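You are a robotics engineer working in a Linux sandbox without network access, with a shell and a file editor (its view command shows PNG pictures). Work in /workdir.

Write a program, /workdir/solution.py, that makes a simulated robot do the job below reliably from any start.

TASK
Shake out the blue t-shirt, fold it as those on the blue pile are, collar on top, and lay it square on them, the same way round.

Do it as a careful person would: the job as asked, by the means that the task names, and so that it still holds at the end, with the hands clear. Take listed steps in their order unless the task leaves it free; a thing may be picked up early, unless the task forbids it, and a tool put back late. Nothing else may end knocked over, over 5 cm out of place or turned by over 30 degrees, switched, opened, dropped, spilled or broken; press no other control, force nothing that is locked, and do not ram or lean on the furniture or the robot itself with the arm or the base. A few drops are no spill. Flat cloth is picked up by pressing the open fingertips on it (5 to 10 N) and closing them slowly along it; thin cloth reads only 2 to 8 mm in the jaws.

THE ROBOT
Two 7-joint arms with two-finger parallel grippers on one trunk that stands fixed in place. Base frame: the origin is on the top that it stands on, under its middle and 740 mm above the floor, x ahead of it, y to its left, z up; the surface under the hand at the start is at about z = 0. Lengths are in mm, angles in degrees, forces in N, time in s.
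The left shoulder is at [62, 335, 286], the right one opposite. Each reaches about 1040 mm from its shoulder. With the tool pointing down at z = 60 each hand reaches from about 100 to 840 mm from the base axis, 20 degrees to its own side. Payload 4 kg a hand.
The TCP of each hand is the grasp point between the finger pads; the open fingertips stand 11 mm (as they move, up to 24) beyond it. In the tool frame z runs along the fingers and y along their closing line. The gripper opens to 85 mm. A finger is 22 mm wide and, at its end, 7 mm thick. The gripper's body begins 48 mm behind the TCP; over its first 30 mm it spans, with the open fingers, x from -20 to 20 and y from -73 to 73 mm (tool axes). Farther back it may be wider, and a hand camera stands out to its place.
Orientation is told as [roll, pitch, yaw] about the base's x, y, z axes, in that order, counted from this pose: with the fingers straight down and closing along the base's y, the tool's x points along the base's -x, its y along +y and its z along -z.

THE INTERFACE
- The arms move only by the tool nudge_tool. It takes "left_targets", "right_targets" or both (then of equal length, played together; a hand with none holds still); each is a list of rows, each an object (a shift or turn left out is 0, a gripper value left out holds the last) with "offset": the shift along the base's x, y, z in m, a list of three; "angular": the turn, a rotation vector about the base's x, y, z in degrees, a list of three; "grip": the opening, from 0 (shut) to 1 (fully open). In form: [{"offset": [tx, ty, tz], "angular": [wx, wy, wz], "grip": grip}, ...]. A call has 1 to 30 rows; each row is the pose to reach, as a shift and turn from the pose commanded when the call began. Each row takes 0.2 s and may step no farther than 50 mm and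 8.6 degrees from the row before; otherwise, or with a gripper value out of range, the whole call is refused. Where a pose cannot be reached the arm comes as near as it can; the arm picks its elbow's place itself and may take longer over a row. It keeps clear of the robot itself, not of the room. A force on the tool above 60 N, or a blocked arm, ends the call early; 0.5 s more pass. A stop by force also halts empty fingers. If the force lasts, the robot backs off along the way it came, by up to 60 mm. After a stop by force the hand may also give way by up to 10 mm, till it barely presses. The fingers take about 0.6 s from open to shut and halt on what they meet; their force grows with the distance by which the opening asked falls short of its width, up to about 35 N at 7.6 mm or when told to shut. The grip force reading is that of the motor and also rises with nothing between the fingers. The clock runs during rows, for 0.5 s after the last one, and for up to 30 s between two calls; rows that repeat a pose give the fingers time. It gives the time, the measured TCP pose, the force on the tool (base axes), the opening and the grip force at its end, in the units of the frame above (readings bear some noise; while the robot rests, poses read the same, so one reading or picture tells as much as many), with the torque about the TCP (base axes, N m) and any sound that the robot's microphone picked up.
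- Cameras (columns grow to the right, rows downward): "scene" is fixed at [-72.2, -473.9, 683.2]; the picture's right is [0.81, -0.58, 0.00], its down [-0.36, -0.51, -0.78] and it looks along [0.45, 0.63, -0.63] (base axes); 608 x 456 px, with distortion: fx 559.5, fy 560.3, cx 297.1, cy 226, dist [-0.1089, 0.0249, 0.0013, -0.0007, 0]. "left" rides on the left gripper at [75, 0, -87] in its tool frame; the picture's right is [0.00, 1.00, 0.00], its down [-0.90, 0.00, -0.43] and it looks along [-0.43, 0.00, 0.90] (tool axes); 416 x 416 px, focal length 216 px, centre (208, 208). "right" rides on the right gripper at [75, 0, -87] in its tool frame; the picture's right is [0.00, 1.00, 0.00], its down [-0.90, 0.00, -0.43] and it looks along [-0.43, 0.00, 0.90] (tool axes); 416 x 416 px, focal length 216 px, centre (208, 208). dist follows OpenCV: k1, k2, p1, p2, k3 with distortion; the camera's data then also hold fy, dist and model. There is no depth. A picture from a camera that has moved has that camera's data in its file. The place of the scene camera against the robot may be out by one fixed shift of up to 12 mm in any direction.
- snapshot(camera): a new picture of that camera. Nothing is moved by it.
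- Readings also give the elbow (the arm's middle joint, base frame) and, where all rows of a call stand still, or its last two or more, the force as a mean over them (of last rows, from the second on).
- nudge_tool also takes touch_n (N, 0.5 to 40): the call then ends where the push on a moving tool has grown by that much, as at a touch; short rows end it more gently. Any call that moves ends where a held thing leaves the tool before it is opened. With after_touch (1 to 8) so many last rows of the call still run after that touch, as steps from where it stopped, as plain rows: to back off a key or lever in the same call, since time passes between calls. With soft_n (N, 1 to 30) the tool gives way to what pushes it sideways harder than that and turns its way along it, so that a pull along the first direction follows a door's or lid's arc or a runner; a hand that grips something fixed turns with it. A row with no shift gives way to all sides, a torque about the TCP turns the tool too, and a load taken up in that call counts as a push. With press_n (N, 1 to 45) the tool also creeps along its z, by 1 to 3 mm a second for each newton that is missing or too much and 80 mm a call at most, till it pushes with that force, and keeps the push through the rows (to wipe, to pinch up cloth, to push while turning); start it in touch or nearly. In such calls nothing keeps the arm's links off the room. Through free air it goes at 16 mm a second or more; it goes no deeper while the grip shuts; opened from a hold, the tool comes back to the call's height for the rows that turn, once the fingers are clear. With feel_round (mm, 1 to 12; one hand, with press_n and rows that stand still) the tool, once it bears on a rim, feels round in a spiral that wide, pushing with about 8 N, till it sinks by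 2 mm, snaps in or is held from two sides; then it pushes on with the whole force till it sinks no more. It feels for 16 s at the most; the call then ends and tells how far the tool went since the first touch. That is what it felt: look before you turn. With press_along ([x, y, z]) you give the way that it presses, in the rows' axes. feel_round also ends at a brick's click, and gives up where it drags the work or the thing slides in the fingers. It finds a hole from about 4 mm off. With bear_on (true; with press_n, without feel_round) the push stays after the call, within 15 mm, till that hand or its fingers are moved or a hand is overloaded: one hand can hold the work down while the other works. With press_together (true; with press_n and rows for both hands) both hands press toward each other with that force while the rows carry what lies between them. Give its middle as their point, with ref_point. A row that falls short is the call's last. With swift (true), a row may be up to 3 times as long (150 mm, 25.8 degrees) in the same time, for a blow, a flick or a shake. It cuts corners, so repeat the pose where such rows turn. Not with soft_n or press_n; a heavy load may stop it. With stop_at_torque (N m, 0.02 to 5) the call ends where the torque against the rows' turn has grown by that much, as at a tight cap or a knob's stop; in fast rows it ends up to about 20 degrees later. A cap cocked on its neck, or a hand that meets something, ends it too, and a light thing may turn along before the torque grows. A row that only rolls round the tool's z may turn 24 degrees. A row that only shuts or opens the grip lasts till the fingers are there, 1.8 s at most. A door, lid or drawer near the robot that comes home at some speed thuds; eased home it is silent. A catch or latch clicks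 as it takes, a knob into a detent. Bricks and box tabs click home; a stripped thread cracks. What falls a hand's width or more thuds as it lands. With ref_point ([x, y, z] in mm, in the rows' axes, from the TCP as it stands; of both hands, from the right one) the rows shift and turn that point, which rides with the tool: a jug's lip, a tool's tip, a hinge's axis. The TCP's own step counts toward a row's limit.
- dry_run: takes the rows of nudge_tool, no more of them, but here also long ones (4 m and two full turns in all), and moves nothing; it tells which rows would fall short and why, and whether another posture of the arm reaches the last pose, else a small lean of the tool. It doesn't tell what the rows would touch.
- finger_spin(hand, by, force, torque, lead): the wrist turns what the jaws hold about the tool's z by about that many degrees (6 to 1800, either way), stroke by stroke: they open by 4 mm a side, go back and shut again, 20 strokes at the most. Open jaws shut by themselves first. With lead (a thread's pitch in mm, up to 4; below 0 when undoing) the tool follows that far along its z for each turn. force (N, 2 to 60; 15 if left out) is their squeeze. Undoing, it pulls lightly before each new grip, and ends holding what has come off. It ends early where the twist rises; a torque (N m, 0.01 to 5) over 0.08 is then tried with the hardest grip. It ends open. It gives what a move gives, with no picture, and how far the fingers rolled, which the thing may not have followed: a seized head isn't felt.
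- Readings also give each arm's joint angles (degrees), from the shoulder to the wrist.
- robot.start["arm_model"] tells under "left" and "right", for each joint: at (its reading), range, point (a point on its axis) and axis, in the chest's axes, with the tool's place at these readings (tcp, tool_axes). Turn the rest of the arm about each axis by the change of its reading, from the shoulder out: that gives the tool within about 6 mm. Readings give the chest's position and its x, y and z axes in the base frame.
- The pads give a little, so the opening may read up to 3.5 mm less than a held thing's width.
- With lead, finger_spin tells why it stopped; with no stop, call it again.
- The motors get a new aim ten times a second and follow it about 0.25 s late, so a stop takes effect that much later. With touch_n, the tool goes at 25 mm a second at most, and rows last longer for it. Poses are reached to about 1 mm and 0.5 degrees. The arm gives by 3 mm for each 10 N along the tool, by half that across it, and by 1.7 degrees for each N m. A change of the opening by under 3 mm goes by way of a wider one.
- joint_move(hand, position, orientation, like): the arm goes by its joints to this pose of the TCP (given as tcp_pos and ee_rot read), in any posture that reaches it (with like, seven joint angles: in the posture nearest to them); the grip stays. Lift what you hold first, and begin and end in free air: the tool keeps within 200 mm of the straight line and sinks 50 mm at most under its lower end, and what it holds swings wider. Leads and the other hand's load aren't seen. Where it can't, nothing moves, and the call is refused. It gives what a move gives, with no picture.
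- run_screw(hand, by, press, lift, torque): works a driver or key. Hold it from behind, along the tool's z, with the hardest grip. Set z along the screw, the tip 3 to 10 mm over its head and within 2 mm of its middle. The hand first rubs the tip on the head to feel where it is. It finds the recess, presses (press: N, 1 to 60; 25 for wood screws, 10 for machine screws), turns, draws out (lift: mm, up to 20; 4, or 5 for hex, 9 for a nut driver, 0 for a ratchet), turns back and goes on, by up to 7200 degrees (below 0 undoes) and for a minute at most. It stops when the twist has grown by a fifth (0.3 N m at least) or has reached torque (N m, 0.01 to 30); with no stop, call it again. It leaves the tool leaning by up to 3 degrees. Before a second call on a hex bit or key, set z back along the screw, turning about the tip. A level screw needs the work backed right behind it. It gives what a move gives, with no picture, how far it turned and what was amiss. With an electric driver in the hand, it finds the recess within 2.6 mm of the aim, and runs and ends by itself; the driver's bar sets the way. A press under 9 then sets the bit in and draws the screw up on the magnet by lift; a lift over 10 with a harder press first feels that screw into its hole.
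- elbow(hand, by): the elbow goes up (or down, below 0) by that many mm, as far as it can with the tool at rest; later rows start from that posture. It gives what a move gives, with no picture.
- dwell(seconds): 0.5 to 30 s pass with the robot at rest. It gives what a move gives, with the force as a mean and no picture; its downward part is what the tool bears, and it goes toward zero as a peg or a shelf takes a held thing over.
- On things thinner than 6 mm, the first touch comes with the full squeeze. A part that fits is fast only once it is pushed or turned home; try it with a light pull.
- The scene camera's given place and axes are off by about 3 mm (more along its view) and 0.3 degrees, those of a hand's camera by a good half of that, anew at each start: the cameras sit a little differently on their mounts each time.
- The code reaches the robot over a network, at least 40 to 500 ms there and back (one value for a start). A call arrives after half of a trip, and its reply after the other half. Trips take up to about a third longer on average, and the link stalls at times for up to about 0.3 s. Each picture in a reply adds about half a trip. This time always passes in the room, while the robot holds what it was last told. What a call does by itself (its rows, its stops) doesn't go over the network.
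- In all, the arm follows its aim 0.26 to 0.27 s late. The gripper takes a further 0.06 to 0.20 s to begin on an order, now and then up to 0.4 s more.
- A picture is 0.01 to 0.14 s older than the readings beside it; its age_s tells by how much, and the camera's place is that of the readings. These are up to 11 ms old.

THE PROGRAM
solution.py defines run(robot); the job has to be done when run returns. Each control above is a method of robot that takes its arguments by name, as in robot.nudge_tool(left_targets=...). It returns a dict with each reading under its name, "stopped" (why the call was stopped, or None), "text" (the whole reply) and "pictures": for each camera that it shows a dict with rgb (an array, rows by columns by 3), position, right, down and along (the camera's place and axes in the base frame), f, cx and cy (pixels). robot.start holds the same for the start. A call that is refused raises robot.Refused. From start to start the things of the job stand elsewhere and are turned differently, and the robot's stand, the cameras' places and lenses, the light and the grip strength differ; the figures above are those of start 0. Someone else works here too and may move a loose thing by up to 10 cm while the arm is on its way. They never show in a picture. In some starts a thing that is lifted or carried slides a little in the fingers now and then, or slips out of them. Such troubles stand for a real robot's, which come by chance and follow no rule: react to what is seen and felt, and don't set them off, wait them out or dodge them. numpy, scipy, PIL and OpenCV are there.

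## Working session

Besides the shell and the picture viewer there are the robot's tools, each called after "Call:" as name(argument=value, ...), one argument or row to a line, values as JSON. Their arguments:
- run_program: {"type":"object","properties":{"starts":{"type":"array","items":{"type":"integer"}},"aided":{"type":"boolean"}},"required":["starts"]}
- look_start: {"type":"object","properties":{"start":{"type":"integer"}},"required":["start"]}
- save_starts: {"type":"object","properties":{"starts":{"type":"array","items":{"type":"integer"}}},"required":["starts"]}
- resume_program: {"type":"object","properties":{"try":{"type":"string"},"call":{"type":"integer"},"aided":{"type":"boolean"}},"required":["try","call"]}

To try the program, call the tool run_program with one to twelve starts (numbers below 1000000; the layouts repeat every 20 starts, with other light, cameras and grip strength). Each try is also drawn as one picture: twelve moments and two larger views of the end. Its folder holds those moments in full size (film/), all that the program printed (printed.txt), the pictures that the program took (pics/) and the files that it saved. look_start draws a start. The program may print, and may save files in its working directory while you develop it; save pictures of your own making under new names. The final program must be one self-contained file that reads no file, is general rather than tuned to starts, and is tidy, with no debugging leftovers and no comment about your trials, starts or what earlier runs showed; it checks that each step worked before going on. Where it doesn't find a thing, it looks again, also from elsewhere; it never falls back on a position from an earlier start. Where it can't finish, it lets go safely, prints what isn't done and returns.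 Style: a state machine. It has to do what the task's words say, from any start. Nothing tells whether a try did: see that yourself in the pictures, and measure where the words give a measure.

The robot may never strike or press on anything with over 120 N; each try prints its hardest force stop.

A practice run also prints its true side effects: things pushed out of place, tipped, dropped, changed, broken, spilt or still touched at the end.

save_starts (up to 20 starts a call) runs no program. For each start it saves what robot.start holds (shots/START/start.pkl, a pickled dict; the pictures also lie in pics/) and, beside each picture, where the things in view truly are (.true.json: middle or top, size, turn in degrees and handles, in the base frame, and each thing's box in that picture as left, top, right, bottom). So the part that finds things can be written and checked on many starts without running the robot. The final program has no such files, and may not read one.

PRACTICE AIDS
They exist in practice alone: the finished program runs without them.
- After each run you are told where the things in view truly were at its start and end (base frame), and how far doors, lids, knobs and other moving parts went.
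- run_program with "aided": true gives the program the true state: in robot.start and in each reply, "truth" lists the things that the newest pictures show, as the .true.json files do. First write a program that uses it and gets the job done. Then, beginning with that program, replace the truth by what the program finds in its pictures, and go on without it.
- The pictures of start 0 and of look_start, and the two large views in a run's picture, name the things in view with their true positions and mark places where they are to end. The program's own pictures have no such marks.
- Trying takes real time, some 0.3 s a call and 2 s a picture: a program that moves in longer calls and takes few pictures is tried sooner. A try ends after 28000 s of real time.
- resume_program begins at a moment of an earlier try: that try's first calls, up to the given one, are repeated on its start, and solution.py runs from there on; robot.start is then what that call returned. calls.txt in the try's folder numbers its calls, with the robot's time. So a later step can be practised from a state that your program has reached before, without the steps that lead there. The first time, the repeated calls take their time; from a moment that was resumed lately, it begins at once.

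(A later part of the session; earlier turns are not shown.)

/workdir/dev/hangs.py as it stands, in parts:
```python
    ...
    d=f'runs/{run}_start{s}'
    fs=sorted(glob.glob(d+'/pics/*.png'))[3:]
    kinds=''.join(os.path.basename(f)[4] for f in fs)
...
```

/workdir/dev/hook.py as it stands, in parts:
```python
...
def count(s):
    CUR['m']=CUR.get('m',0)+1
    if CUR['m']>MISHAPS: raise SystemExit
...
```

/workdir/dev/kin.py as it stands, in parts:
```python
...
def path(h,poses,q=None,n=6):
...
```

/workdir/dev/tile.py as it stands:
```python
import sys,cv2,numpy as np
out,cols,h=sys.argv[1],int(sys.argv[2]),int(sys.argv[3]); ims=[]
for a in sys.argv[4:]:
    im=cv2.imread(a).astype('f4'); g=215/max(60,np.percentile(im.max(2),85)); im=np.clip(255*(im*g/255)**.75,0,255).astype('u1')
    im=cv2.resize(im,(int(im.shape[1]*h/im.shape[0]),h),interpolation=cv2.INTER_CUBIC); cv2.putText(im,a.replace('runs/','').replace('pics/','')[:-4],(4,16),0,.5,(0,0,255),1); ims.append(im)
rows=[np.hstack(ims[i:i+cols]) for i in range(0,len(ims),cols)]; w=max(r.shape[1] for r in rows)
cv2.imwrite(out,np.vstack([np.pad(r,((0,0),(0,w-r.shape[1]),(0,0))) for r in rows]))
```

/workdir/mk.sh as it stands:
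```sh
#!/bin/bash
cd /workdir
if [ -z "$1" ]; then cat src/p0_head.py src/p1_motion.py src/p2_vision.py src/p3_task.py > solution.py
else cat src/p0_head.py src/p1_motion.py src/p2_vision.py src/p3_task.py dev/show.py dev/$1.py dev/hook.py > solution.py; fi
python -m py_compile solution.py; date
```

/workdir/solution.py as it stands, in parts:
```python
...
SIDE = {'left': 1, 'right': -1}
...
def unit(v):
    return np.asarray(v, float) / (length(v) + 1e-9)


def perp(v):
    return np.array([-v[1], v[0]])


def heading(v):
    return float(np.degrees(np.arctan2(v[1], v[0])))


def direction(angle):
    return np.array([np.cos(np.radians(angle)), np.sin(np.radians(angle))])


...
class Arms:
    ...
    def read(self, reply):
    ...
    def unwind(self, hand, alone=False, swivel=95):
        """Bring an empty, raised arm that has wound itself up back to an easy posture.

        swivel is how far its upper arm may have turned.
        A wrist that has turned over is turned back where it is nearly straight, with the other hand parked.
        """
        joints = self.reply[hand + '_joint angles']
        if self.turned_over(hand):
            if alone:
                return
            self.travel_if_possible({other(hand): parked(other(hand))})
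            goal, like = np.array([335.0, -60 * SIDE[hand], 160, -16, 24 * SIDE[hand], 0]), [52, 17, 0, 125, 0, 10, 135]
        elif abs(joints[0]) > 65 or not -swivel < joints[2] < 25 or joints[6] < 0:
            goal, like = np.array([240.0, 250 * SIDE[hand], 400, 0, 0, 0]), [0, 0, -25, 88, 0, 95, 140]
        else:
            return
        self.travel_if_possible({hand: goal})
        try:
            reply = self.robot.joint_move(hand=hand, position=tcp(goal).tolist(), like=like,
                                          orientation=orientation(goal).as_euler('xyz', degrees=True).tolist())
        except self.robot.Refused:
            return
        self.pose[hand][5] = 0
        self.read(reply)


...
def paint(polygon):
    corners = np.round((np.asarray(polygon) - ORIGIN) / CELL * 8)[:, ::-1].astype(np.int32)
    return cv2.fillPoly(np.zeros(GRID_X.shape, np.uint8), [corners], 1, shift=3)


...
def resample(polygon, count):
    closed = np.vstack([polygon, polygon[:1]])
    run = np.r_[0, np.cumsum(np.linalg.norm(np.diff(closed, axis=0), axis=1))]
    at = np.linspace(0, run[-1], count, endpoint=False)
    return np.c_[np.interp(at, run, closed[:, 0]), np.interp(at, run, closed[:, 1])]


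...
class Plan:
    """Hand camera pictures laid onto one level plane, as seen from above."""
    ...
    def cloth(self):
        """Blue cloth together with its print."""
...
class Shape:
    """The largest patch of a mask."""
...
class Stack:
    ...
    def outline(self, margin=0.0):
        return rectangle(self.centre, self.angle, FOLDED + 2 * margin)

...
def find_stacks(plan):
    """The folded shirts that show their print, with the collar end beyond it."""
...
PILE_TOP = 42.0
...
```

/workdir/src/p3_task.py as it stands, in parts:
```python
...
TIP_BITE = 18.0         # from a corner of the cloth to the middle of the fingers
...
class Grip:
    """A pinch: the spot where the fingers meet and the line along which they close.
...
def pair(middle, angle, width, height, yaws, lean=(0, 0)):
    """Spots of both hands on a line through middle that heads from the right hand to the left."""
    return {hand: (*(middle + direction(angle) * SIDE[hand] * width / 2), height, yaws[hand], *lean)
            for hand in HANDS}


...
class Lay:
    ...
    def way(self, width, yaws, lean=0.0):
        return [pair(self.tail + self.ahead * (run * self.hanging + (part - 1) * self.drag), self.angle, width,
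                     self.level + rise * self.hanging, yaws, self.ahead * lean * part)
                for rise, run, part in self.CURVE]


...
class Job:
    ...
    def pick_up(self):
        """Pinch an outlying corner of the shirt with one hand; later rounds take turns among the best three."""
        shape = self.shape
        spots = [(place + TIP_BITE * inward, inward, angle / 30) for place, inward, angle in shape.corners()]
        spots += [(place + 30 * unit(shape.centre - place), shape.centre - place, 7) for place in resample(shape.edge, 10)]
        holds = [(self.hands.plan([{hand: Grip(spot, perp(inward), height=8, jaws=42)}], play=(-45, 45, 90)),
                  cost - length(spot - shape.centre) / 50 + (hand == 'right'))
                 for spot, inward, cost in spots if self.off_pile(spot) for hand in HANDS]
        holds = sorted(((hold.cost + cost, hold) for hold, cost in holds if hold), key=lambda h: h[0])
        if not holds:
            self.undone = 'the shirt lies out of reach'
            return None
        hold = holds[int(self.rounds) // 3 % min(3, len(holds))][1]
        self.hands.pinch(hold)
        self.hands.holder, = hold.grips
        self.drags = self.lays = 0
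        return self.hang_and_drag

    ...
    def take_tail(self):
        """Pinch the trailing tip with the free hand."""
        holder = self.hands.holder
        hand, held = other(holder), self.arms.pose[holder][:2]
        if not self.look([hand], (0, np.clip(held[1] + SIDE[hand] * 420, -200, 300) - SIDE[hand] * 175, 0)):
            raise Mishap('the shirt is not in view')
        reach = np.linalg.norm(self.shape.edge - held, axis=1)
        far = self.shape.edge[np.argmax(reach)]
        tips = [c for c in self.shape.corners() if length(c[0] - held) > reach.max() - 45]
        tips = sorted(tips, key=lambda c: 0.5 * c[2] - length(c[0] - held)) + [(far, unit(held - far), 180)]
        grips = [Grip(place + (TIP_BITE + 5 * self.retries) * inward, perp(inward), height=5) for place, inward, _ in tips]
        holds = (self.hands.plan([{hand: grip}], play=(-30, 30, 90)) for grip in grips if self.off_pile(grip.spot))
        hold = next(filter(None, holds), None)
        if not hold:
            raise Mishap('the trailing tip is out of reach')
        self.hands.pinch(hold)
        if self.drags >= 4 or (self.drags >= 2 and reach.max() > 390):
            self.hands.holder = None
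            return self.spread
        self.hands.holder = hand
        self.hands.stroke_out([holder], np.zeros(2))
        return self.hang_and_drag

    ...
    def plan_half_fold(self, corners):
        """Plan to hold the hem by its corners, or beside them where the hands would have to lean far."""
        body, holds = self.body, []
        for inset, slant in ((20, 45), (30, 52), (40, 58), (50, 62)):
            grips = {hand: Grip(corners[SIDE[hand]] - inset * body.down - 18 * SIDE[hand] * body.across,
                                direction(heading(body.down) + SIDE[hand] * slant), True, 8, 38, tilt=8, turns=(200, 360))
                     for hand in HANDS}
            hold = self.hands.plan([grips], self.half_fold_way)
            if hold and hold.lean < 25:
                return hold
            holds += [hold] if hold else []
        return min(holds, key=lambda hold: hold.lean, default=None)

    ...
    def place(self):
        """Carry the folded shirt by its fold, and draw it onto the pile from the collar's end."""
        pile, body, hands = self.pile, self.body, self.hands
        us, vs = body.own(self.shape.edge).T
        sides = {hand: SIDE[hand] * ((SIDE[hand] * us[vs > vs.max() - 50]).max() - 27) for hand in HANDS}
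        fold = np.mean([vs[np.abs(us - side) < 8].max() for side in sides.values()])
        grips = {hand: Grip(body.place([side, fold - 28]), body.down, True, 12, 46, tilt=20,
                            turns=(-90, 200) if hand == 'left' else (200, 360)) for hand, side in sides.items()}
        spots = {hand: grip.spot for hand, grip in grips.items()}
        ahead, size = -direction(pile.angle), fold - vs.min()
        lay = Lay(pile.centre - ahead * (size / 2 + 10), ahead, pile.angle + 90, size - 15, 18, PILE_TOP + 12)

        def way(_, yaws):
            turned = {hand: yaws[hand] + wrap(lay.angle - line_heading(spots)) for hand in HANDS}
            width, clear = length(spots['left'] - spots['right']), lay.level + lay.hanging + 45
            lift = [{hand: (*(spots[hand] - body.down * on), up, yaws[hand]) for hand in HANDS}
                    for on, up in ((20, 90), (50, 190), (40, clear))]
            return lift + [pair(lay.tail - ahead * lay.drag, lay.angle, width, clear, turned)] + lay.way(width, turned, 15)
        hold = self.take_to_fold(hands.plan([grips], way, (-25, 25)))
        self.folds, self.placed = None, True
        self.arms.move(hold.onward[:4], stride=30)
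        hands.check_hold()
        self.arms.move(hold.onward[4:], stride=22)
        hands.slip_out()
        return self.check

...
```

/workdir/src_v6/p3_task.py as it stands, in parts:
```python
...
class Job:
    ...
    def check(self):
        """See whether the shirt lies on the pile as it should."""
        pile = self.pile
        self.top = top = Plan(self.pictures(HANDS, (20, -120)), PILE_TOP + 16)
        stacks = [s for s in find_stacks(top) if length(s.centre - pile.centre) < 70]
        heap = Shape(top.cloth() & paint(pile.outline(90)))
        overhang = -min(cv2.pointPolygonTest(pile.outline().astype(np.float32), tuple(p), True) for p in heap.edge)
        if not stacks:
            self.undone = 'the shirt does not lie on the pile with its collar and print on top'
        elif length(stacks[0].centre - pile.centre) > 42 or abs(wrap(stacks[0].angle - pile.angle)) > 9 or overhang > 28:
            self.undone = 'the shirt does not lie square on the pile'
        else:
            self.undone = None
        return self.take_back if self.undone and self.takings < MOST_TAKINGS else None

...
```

```bash
cd /workdir; python - <<'E'
def rep(a,b):
    global s
    assert s.count(a)==1,(a,s.count(a)); s=s.replace(a,b)
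p='src/p3_task.py'; s=open(p).read()
rep("""        spots += [(place + 30 * unit(shape.centre - place), shape.centre - place, 7) for place in resample(shape.edge, 10)]
""","""        spots += [(place + 30 * unit(shape.centre - place), shape.centre - place, 7)
                  for place in resample(shape.edge, 10)]
""")
rep("""        grips = [Grip(place + (TIP_BITE + 5 * self.retries) * inward, perp(inward), height=5) for place, inward, _ in tips]
""","""        bite = TIP_BITE + 5 * self.retries
        grips = [Grip(place + bite * inward, perp(inward), height=5) for place, inward, _ in tips]
""")
rep("""                                direction(heading(body.down) + SIDE[hand] * slant), True, 8, 38, tilt=8, turns=(200, 360))
""","""                                direction(heading(body.down) + SIDE[hand] * slant),
                                sweep=True, height=8, jaws=38, tilt=8, turns=(200, 360))
""")
rep("body.down, True, 12, 46, tilt=20,","body.down, sweep=True, height=12, jaws=46, tilt=20,")
rep("""            return lift + [pair(lay.tail - ahead * lay.drag, lay.angle, width, clear, turned)] + lay.way(width, turned, 15)
""","""            over = pair(lay.tail - ahead * lay.drag, lay.angle, width, clear, turned)
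            return lift + [over] + lay.way(width, turned, 15)
""")
open(p,'w').write(s)
E
./mk.sh v5; python dev/fake.py 355 -315 1 up 0 242; ./mk.sh; python - <<'E'
import re,ast,collections
s=open('solution.py').read(); t=ast.parse(s); c=collections.Counter(re.findall(r'\w+',s))
names={n.name for n in ast.walk(t) if isinstance(n,(ast.FunctionDef,ast.ClassDef))}|{n.id for n in ast.walk(t) if isinstance(n,ast.Name)}|{n.attr for n in ast.walk(t) if isinstance(n,ast.Attribute) and isinstance(n.ctx,ast.Store)}
print([n for n in names if c[n]<2])
E
grep -nE 'open\(|pickle|import |print\(' solution.py; rm -rf src_v8; cp -r src src_v8; md5sum solution.py
```

```text
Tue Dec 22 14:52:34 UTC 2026
The folded shirt lies square on the pile.
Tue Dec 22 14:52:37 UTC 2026
['Exception', 'slice']
5:import itertools
7:import cv2
8:import numpy as np
9:from scipy.spatial.transform import Rotation
906:                print(f'{state.__name__}: {trouble}')
908:        print(f'Not done: {self.undone}.' if self.undone else 'The folded shirt lies square on the pile.')
1178:        print('The fold is not neat.')
1291:        print(f'To be done again: {self.undone}.')
8fa8dea34d2051ba31f07f3eed199efe  solution.py
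```

Call:
run_program(
  starts=[126,137,138,121,123,127,130,133,129,135,139,132],
)

```text
start 126: the program ran to its end; ended at 297 s after 105 calls; force stops 0; side effects: none; picture: runs/019_start126/film.png
truly, at the start (base frame, mm): blue t-shirt middle [211.0, 89.0, 22.0]; folded blue t-shirt middle [405.0, -265.0, 31.0], turned -89.0 degrees; folded blue t-shirt middle [415.0, -260.0, 10.0], turned -91.0 degrees
truly, at the end (base frame, mm): blue t-shirt middle [394.0, -268.0, 56.0]; folded blue t-shirt middle [405.0, -265.0, 31.0], turned -89.0 degrees; folded blue t-shirt middle [415.0, -260.0, 10.0], turned -91.0 degrees
The folded shirt lies square on the pile.

start 137: the program ran to its end; ended at 289 s after 92 calls; force stops 0; side effects: none; picture: runs/019_start137/film.png
truly, at the start (base frame, mm): blue t-shirt middle [215.0, 70.0, 22.0]; folded blue t-shirt middle [405.0, -265.0, 31.0], turned -89.0 degrees; folded blue t-shirt middle [415.0, -260.0, 10.0], turned -91.0 degrees
truly, at the end (base frame, mm): blue t-shirt middle [396.0, -265.0, 56.0]; folded blue t-shirt middle [405.0, -265.0, 31.0], turned -89.0 degrees; folded blue t-shirt middle [415.0, -260.0, 10.0], turned -91.0 degrees
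The folded shirt lies square on the pile.

start 138: the program ran to its end; ended at 271 s after 94 calls; force stops 0; side effects: none; picture: runs/019_start138/film.png
truly, at the start (base frame, mm): blue t-shirt middle [252.0, 90.0, 22.0]; folded blue t-shirt middle [405.0, -315.0, 31.0], turned -89.0 degrees; folded blue t-shirt middle [415.0, -310.0, 10.0], turned -91.0 degrees
truly, at the end (base frame, mm): blue t-shirt middle [404.0, -311.0, 56.0]; folded blue t-shirt middle [405.0, -315.0, 31.0], turned -89.0 degrees
The folded shirt lies square on the pile.

start 121: the program ran to its end; ended at 288 s after 98 calls; force stops 0; side effects: none; picture: runs/019_start121/film.png
truly, at the start (base frame, mm): blue t-shirt middle [180.0, 74.0, 22.0]; folded blue t-shirt middle [405.0, -265.0, 31.0], turned -89.0 degrees; folded blue t-shirt middle [415.0, -261.0, 10.0], turned -91.0 degrees
truly, at the end (base frame, mm): blue t-shirt middle [402.0, -254.0, 56.0]; folded blue t-shirt middle [405.0, -265.0, 31.0], turned -89.0 degrees; folded blue t-shirt middle [415.0, -261.0, 10.0], turned -91.0 degrees
The folded shirt lies square on the pile.

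start 123: the program ran to its end; ended at 404 s after 137 calls; force stops 0; side effects: none; picture: runs/019_start123/film.png
truly, at the start (base frame, mm): blue t-shirt middle [165.0, -37.0, 22.0]; folded blue t-shirt middle [405.0, -365.0, 31.0], turned -89.0 degrees; folded blue t-shirt middle [415.0, -360.0, 10.0], turned -91.0 degrees
truly, at the end (base frame, mm): blue t-shirt middle [402.0, -371.0, 55.0]; folded blue t-shirt middle [405.0, -365.0, 31.0], turned -89.0 degrees
The folded shirt lies square on the pile.

start 127: the program ran to its end; ended at 495 s after 159 calls; force stops 0; side effects: none; picture: runs/019_start127/film.png
truly, at the start (base frame, mm): blue t-shirt middle [125.0, 134.0, 22.0]; folded blue t-shirt middle [305.0, -265.0, 31.0], turned -89.0 degrees; folded blue t-shirt middle [315.0, -261.0, 10.0], turned -91.0 degrees
truly, at the end (base frame, mm): blue t-shirt middle [301.0, -261.0, 56.0]; folded blue t-shirt middle [305.0, -265.0, 31.0], turned -89.0 degrees; folded blue t-shirt middle [315.0, -261.0, 10.0], turned -91.0 degrees
The folded shirt lies square on the pile.

start 130: the program ran to its end; ended at 367 s after 124 calls; force stops 0; side effects: none; picture: runs/019_start130/film.png
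truly, at the start (base frame, mm): blue t-shirt middle [166.0, 79.0, 22.0]; folded blue t-shirt middle [355.0, -315.0, 31.0], turned -89.0 degrees; folded blue t-shirt middle [365.0, -310.0, 10.0], turned -91.0 degrees
truly, at the end (base frame, mm): blue t-shirt middle [344.0, -313.0, 55.0]; folded blue t-shirt middle [355.0, -315.0, 31.0], turned -89.0 degrees; folded blue t-shirt middle [365.0, -310.0, 10.0], turned -91.0 degrees
take_corners: the left hand fell short by 95 mm
The folded shirt lies square on the pile.

start 133: the program ran to its end; ended at 328 s after 110 calls; force stops 0; side effects: none; picture: runs/019_start133/film.png
truly, at the start (base frame, mm): blue t-shirt middle [106.0, 146.0, 22.0]; folded blue t-shirt middle [305.0, -265.0, 31.0], turned -89.0 degrees; folded blue t-shirt middle [315.0, -261.0, 10.0], turned -91.0 degrees
truly, at the end (base frame, mm): blue t-shirt middle [286.0, -265.0, 54.0]; folded blue t-shirt middle [305.0, -265.0, 31.0], turned -89.0 degrees; folded blue t-shirt middle [315.0, -261.0, 10.0], turned -91.0 degrees
The folded shirt lies square on the pile.

start 129: the program ran to its end; ended at 422 s after 138 calls; force stops 0; side effects: none; picture: runs/019_start129/film.png
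truly, at the start (base frame, mm): blue t-shirt middle [44.0, 134.0, 22.0]; yellow napkin middle [220.0, 698.0, 14.0]; folded blue t-shirt middle [305.0, -265.0, 31.0], turned -89.0 degrees
truly, at the end (base frame, mm): blue t-shirt middle [295.0, -259.0, 57.0]; folded blue t-shirt middle [305.0, -265.0, 31.0], turned -89.0 degrees; folded blue t-shirt middle [315.0, -261.0, 10.0], turned -91.0 degrees
The folded shirt lies square on the pile.

start 135: the program ran to its end; ended at 565 s after 196 calls; force stops 0; side effects: none; picture: runs/019_start135/film.png
truly, at the start (base frame, mm): blue t-shirt middle [117.0, 122.0, 22.0]; folded blue t-shirt middle [305.0, -265.0, 31.0], turned -89.0 degrees; folded blue t-shirt middle [315.0, -261.0, 10.0], turned -91.0 degrees
truly, at the end (base frame, mm): blue t-shirt middle [292.0, -256.0, 56.0]; folded blue t-shirt middle [305.0, -265.0, 31.0], turned -89.0 degrees
lay_out: the right hand has no cloth
lay_out: stopped in row 19 (left hand): the held thing left the tool; the commanded pose is now the measured one
The folded shirt lies square on the pile.

start 139: the program ran to its end; ended at 645 s after 211 calls; force stops 0; side effects: none; picture: runs/019_start139/film.png
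truly, at the start (base frame, mm): blue t-shirt middle [137.0, 121.0, 22.0]; folded blue t-shirt middle [305.0, -265.0, 31.0], turned -89.0 degrees; folded blue t-shirt middle [315.0, -261.0, 10.0], turned -91.0 degrees
truly, at the end (base frame, mm): blue t-shirt middle [297.0, -263.0, 55.0]; folded blue t-shirt middle [305.0, -265.0, 31.0], turned -89.0 degrees; folded blue t-shirt middle [315.0, -261.0, 10.0], turned -91.0 degrees
The folded shirt lies square on the pile.

start 132: the program ran to its end; ended at 975 s after 361 calls; force stops 0; side effects: none; picture: runs/019_start132/film.png
truly, at the start (base frame, mm): blue t-shirt middle [189.0, 73.0, 22.0]; folded blue t-shirt middle [405.0, -265.0, 31.0], turned -89.0 degrees; folded blue t-shirt middle [415.0, -261.0, 10.0], turned -91.0 degrees
truly, at the end (base frame, mm): blue t-shirt middle [394.0, -265.0, 56.0]; folded blue t-shirt middle [405.0, -265.0, 31.0], turned -89.0 degrees; folded blue t-shirt middle [415.0, -261.0, 10.0], turned -91.0 degrees
hang_and_drag: stopped in row 4 (right hand): the held thing left the tool; the commanded pose is now the measured one
The folded shirt lies square on the pile.
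```

```bash
cd /workdir; md5sum solution.py runs/019_start126/solution.py; cat > dev/final.py <<'E'
import sys,glob,json,os
exec(open('solution.py').read())
sys.path.insert(0,'dev'); from big import top as topview
def load(f):
    p=json.load(open(f[:-4]+'.json')); p['rgb']=cv2.imread(f)[...,::-1].copy()
    for k in ('position','right','down','along'): p[k]=np.array(p[k],float)
    return p
ims=[]
for d in sorted(glob.glob(f'runs/{sys.argv[1]}_*')):
    fs=[f for f in sorted(glob.glob(d+'/pics/*.png')) if 'scene' not in f and '/000_' not in f]
    pile=find_stacks(Plan([load(f) for f in fs[:2]],PILE_TOP-3))[0]
    P=[load(f) for f in fs[-2:]]; T=Plan(P,58); st=find_stacks(T)[0]; W=Shape(T.cloth()&paint(pile.outline(90)))
    print(d[5:],'print shift',(st.centre-pile.centre).round(),'turn',round(st.angle-pile.angle,1),'overhang',round(max(map(pile.distance,W.edge))),'size',np.ptp(W.edge,axis=0))
    x,y=map(int,pile.centre); im=topview([P[1]],z=58,res=.7,x0=x-170,x1=x+170,y0=y-170,y1=y+170); cv2.putText(im,d[5:],(4,16),0,.5,(0,0,255),1); ims.append(im)
cv2.imwrite('/tmp/a.png',np.vstack([np.hstack(ims[i:i+4]) for i in range(0,12,4)]))
E
python dev/final.py 019; python dev/tile.py /tmp/b.png 4 360 runs/019_start*/film/11_*
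```

```text
8fa8dea34d2051ba31f07f3eed199efe  solution.py
8fa8dea34d2051ba31f07f3eed199efe  runs/019_start126/solution.py
019_start121 print shift [25. 15.] turn -5.0 overhang 9 size [216. 186.]
019_start123 print shift [21. -6.] turn -1.9 overhang 23 size [218. 202.]
019_start126 print shift [  8. -12.] turn -0.7 overhang 4 size [210. 184.]
019_start127 print shift [18. -5.] turn -1.8 overhang 15 size [216. 192.]
019_start129 print shift [ 24. -11.] turn -1.8 overhang 9 size [220. 186.]
019_start130 print shift [17. -3.] turn -0.5 overhang 17 size [220. 200.]
019_start132 print shift [16. -7.] turn -6.1 overhang 10 size [218. 190.]
019_start133 print shift [-9. -5.] turn 5.4 overhang 13 size [206. 194.]
019_start135 print shift [7. 1.] turn 1.6 overhang 16 size [208. 196.]
019_start137 print shift [17. -0.] turn -5.9 overhang 7 size [212. 188.]
019_start138 print shift [22. -7.] turn -3.0 overhang 8 size [220. 182.]
019_start139 print shift [18. -1.] turn 1.3 overhang 5 size [214. 186.]
```

View /tmp/a.png

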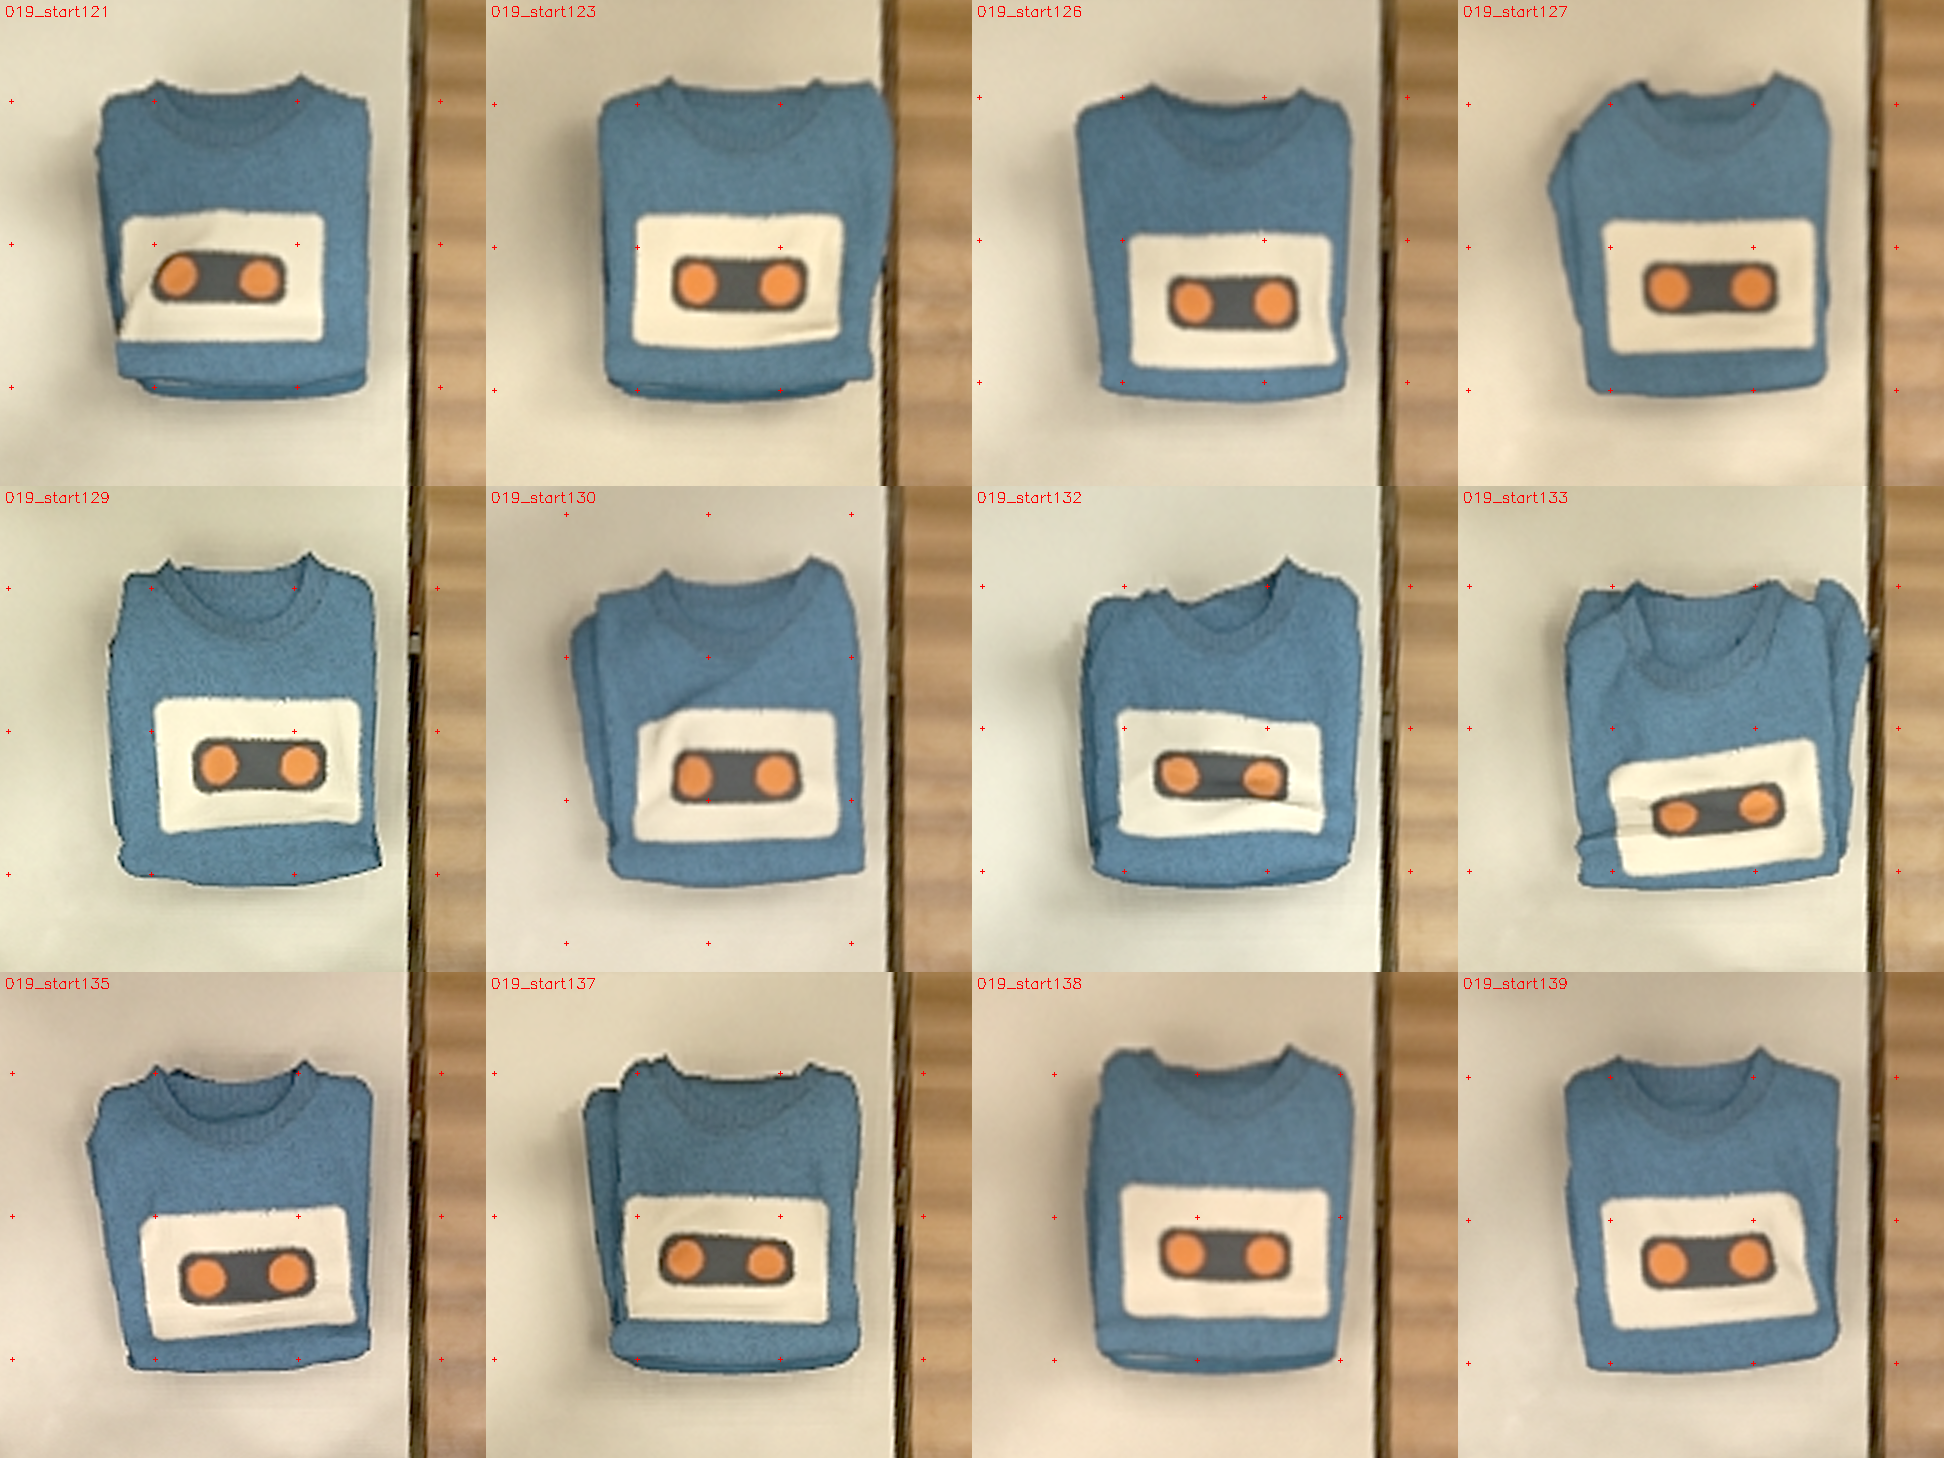

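View /workdir/runs/019_start132/film.png

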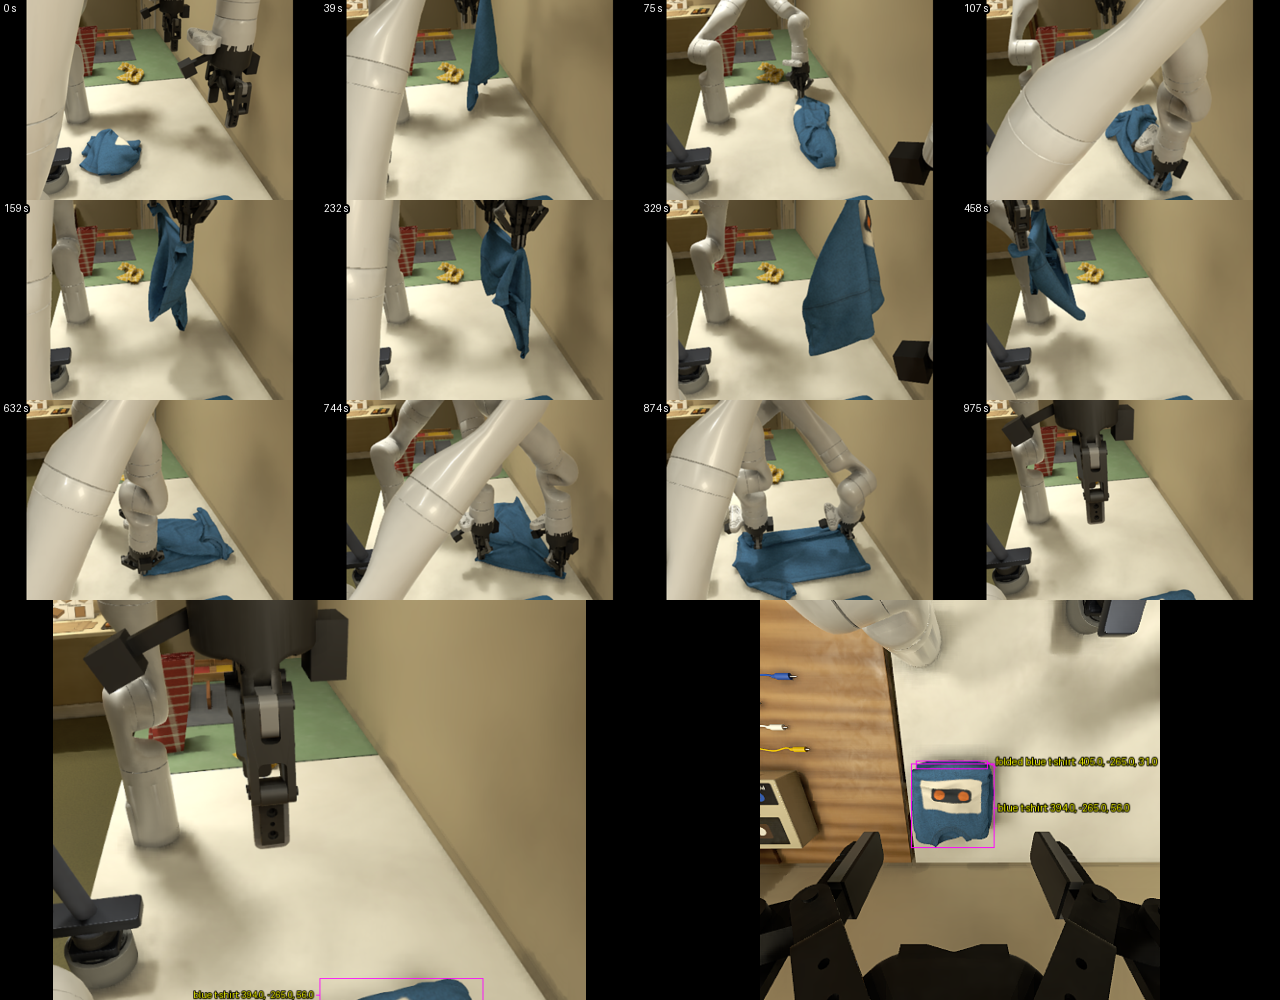

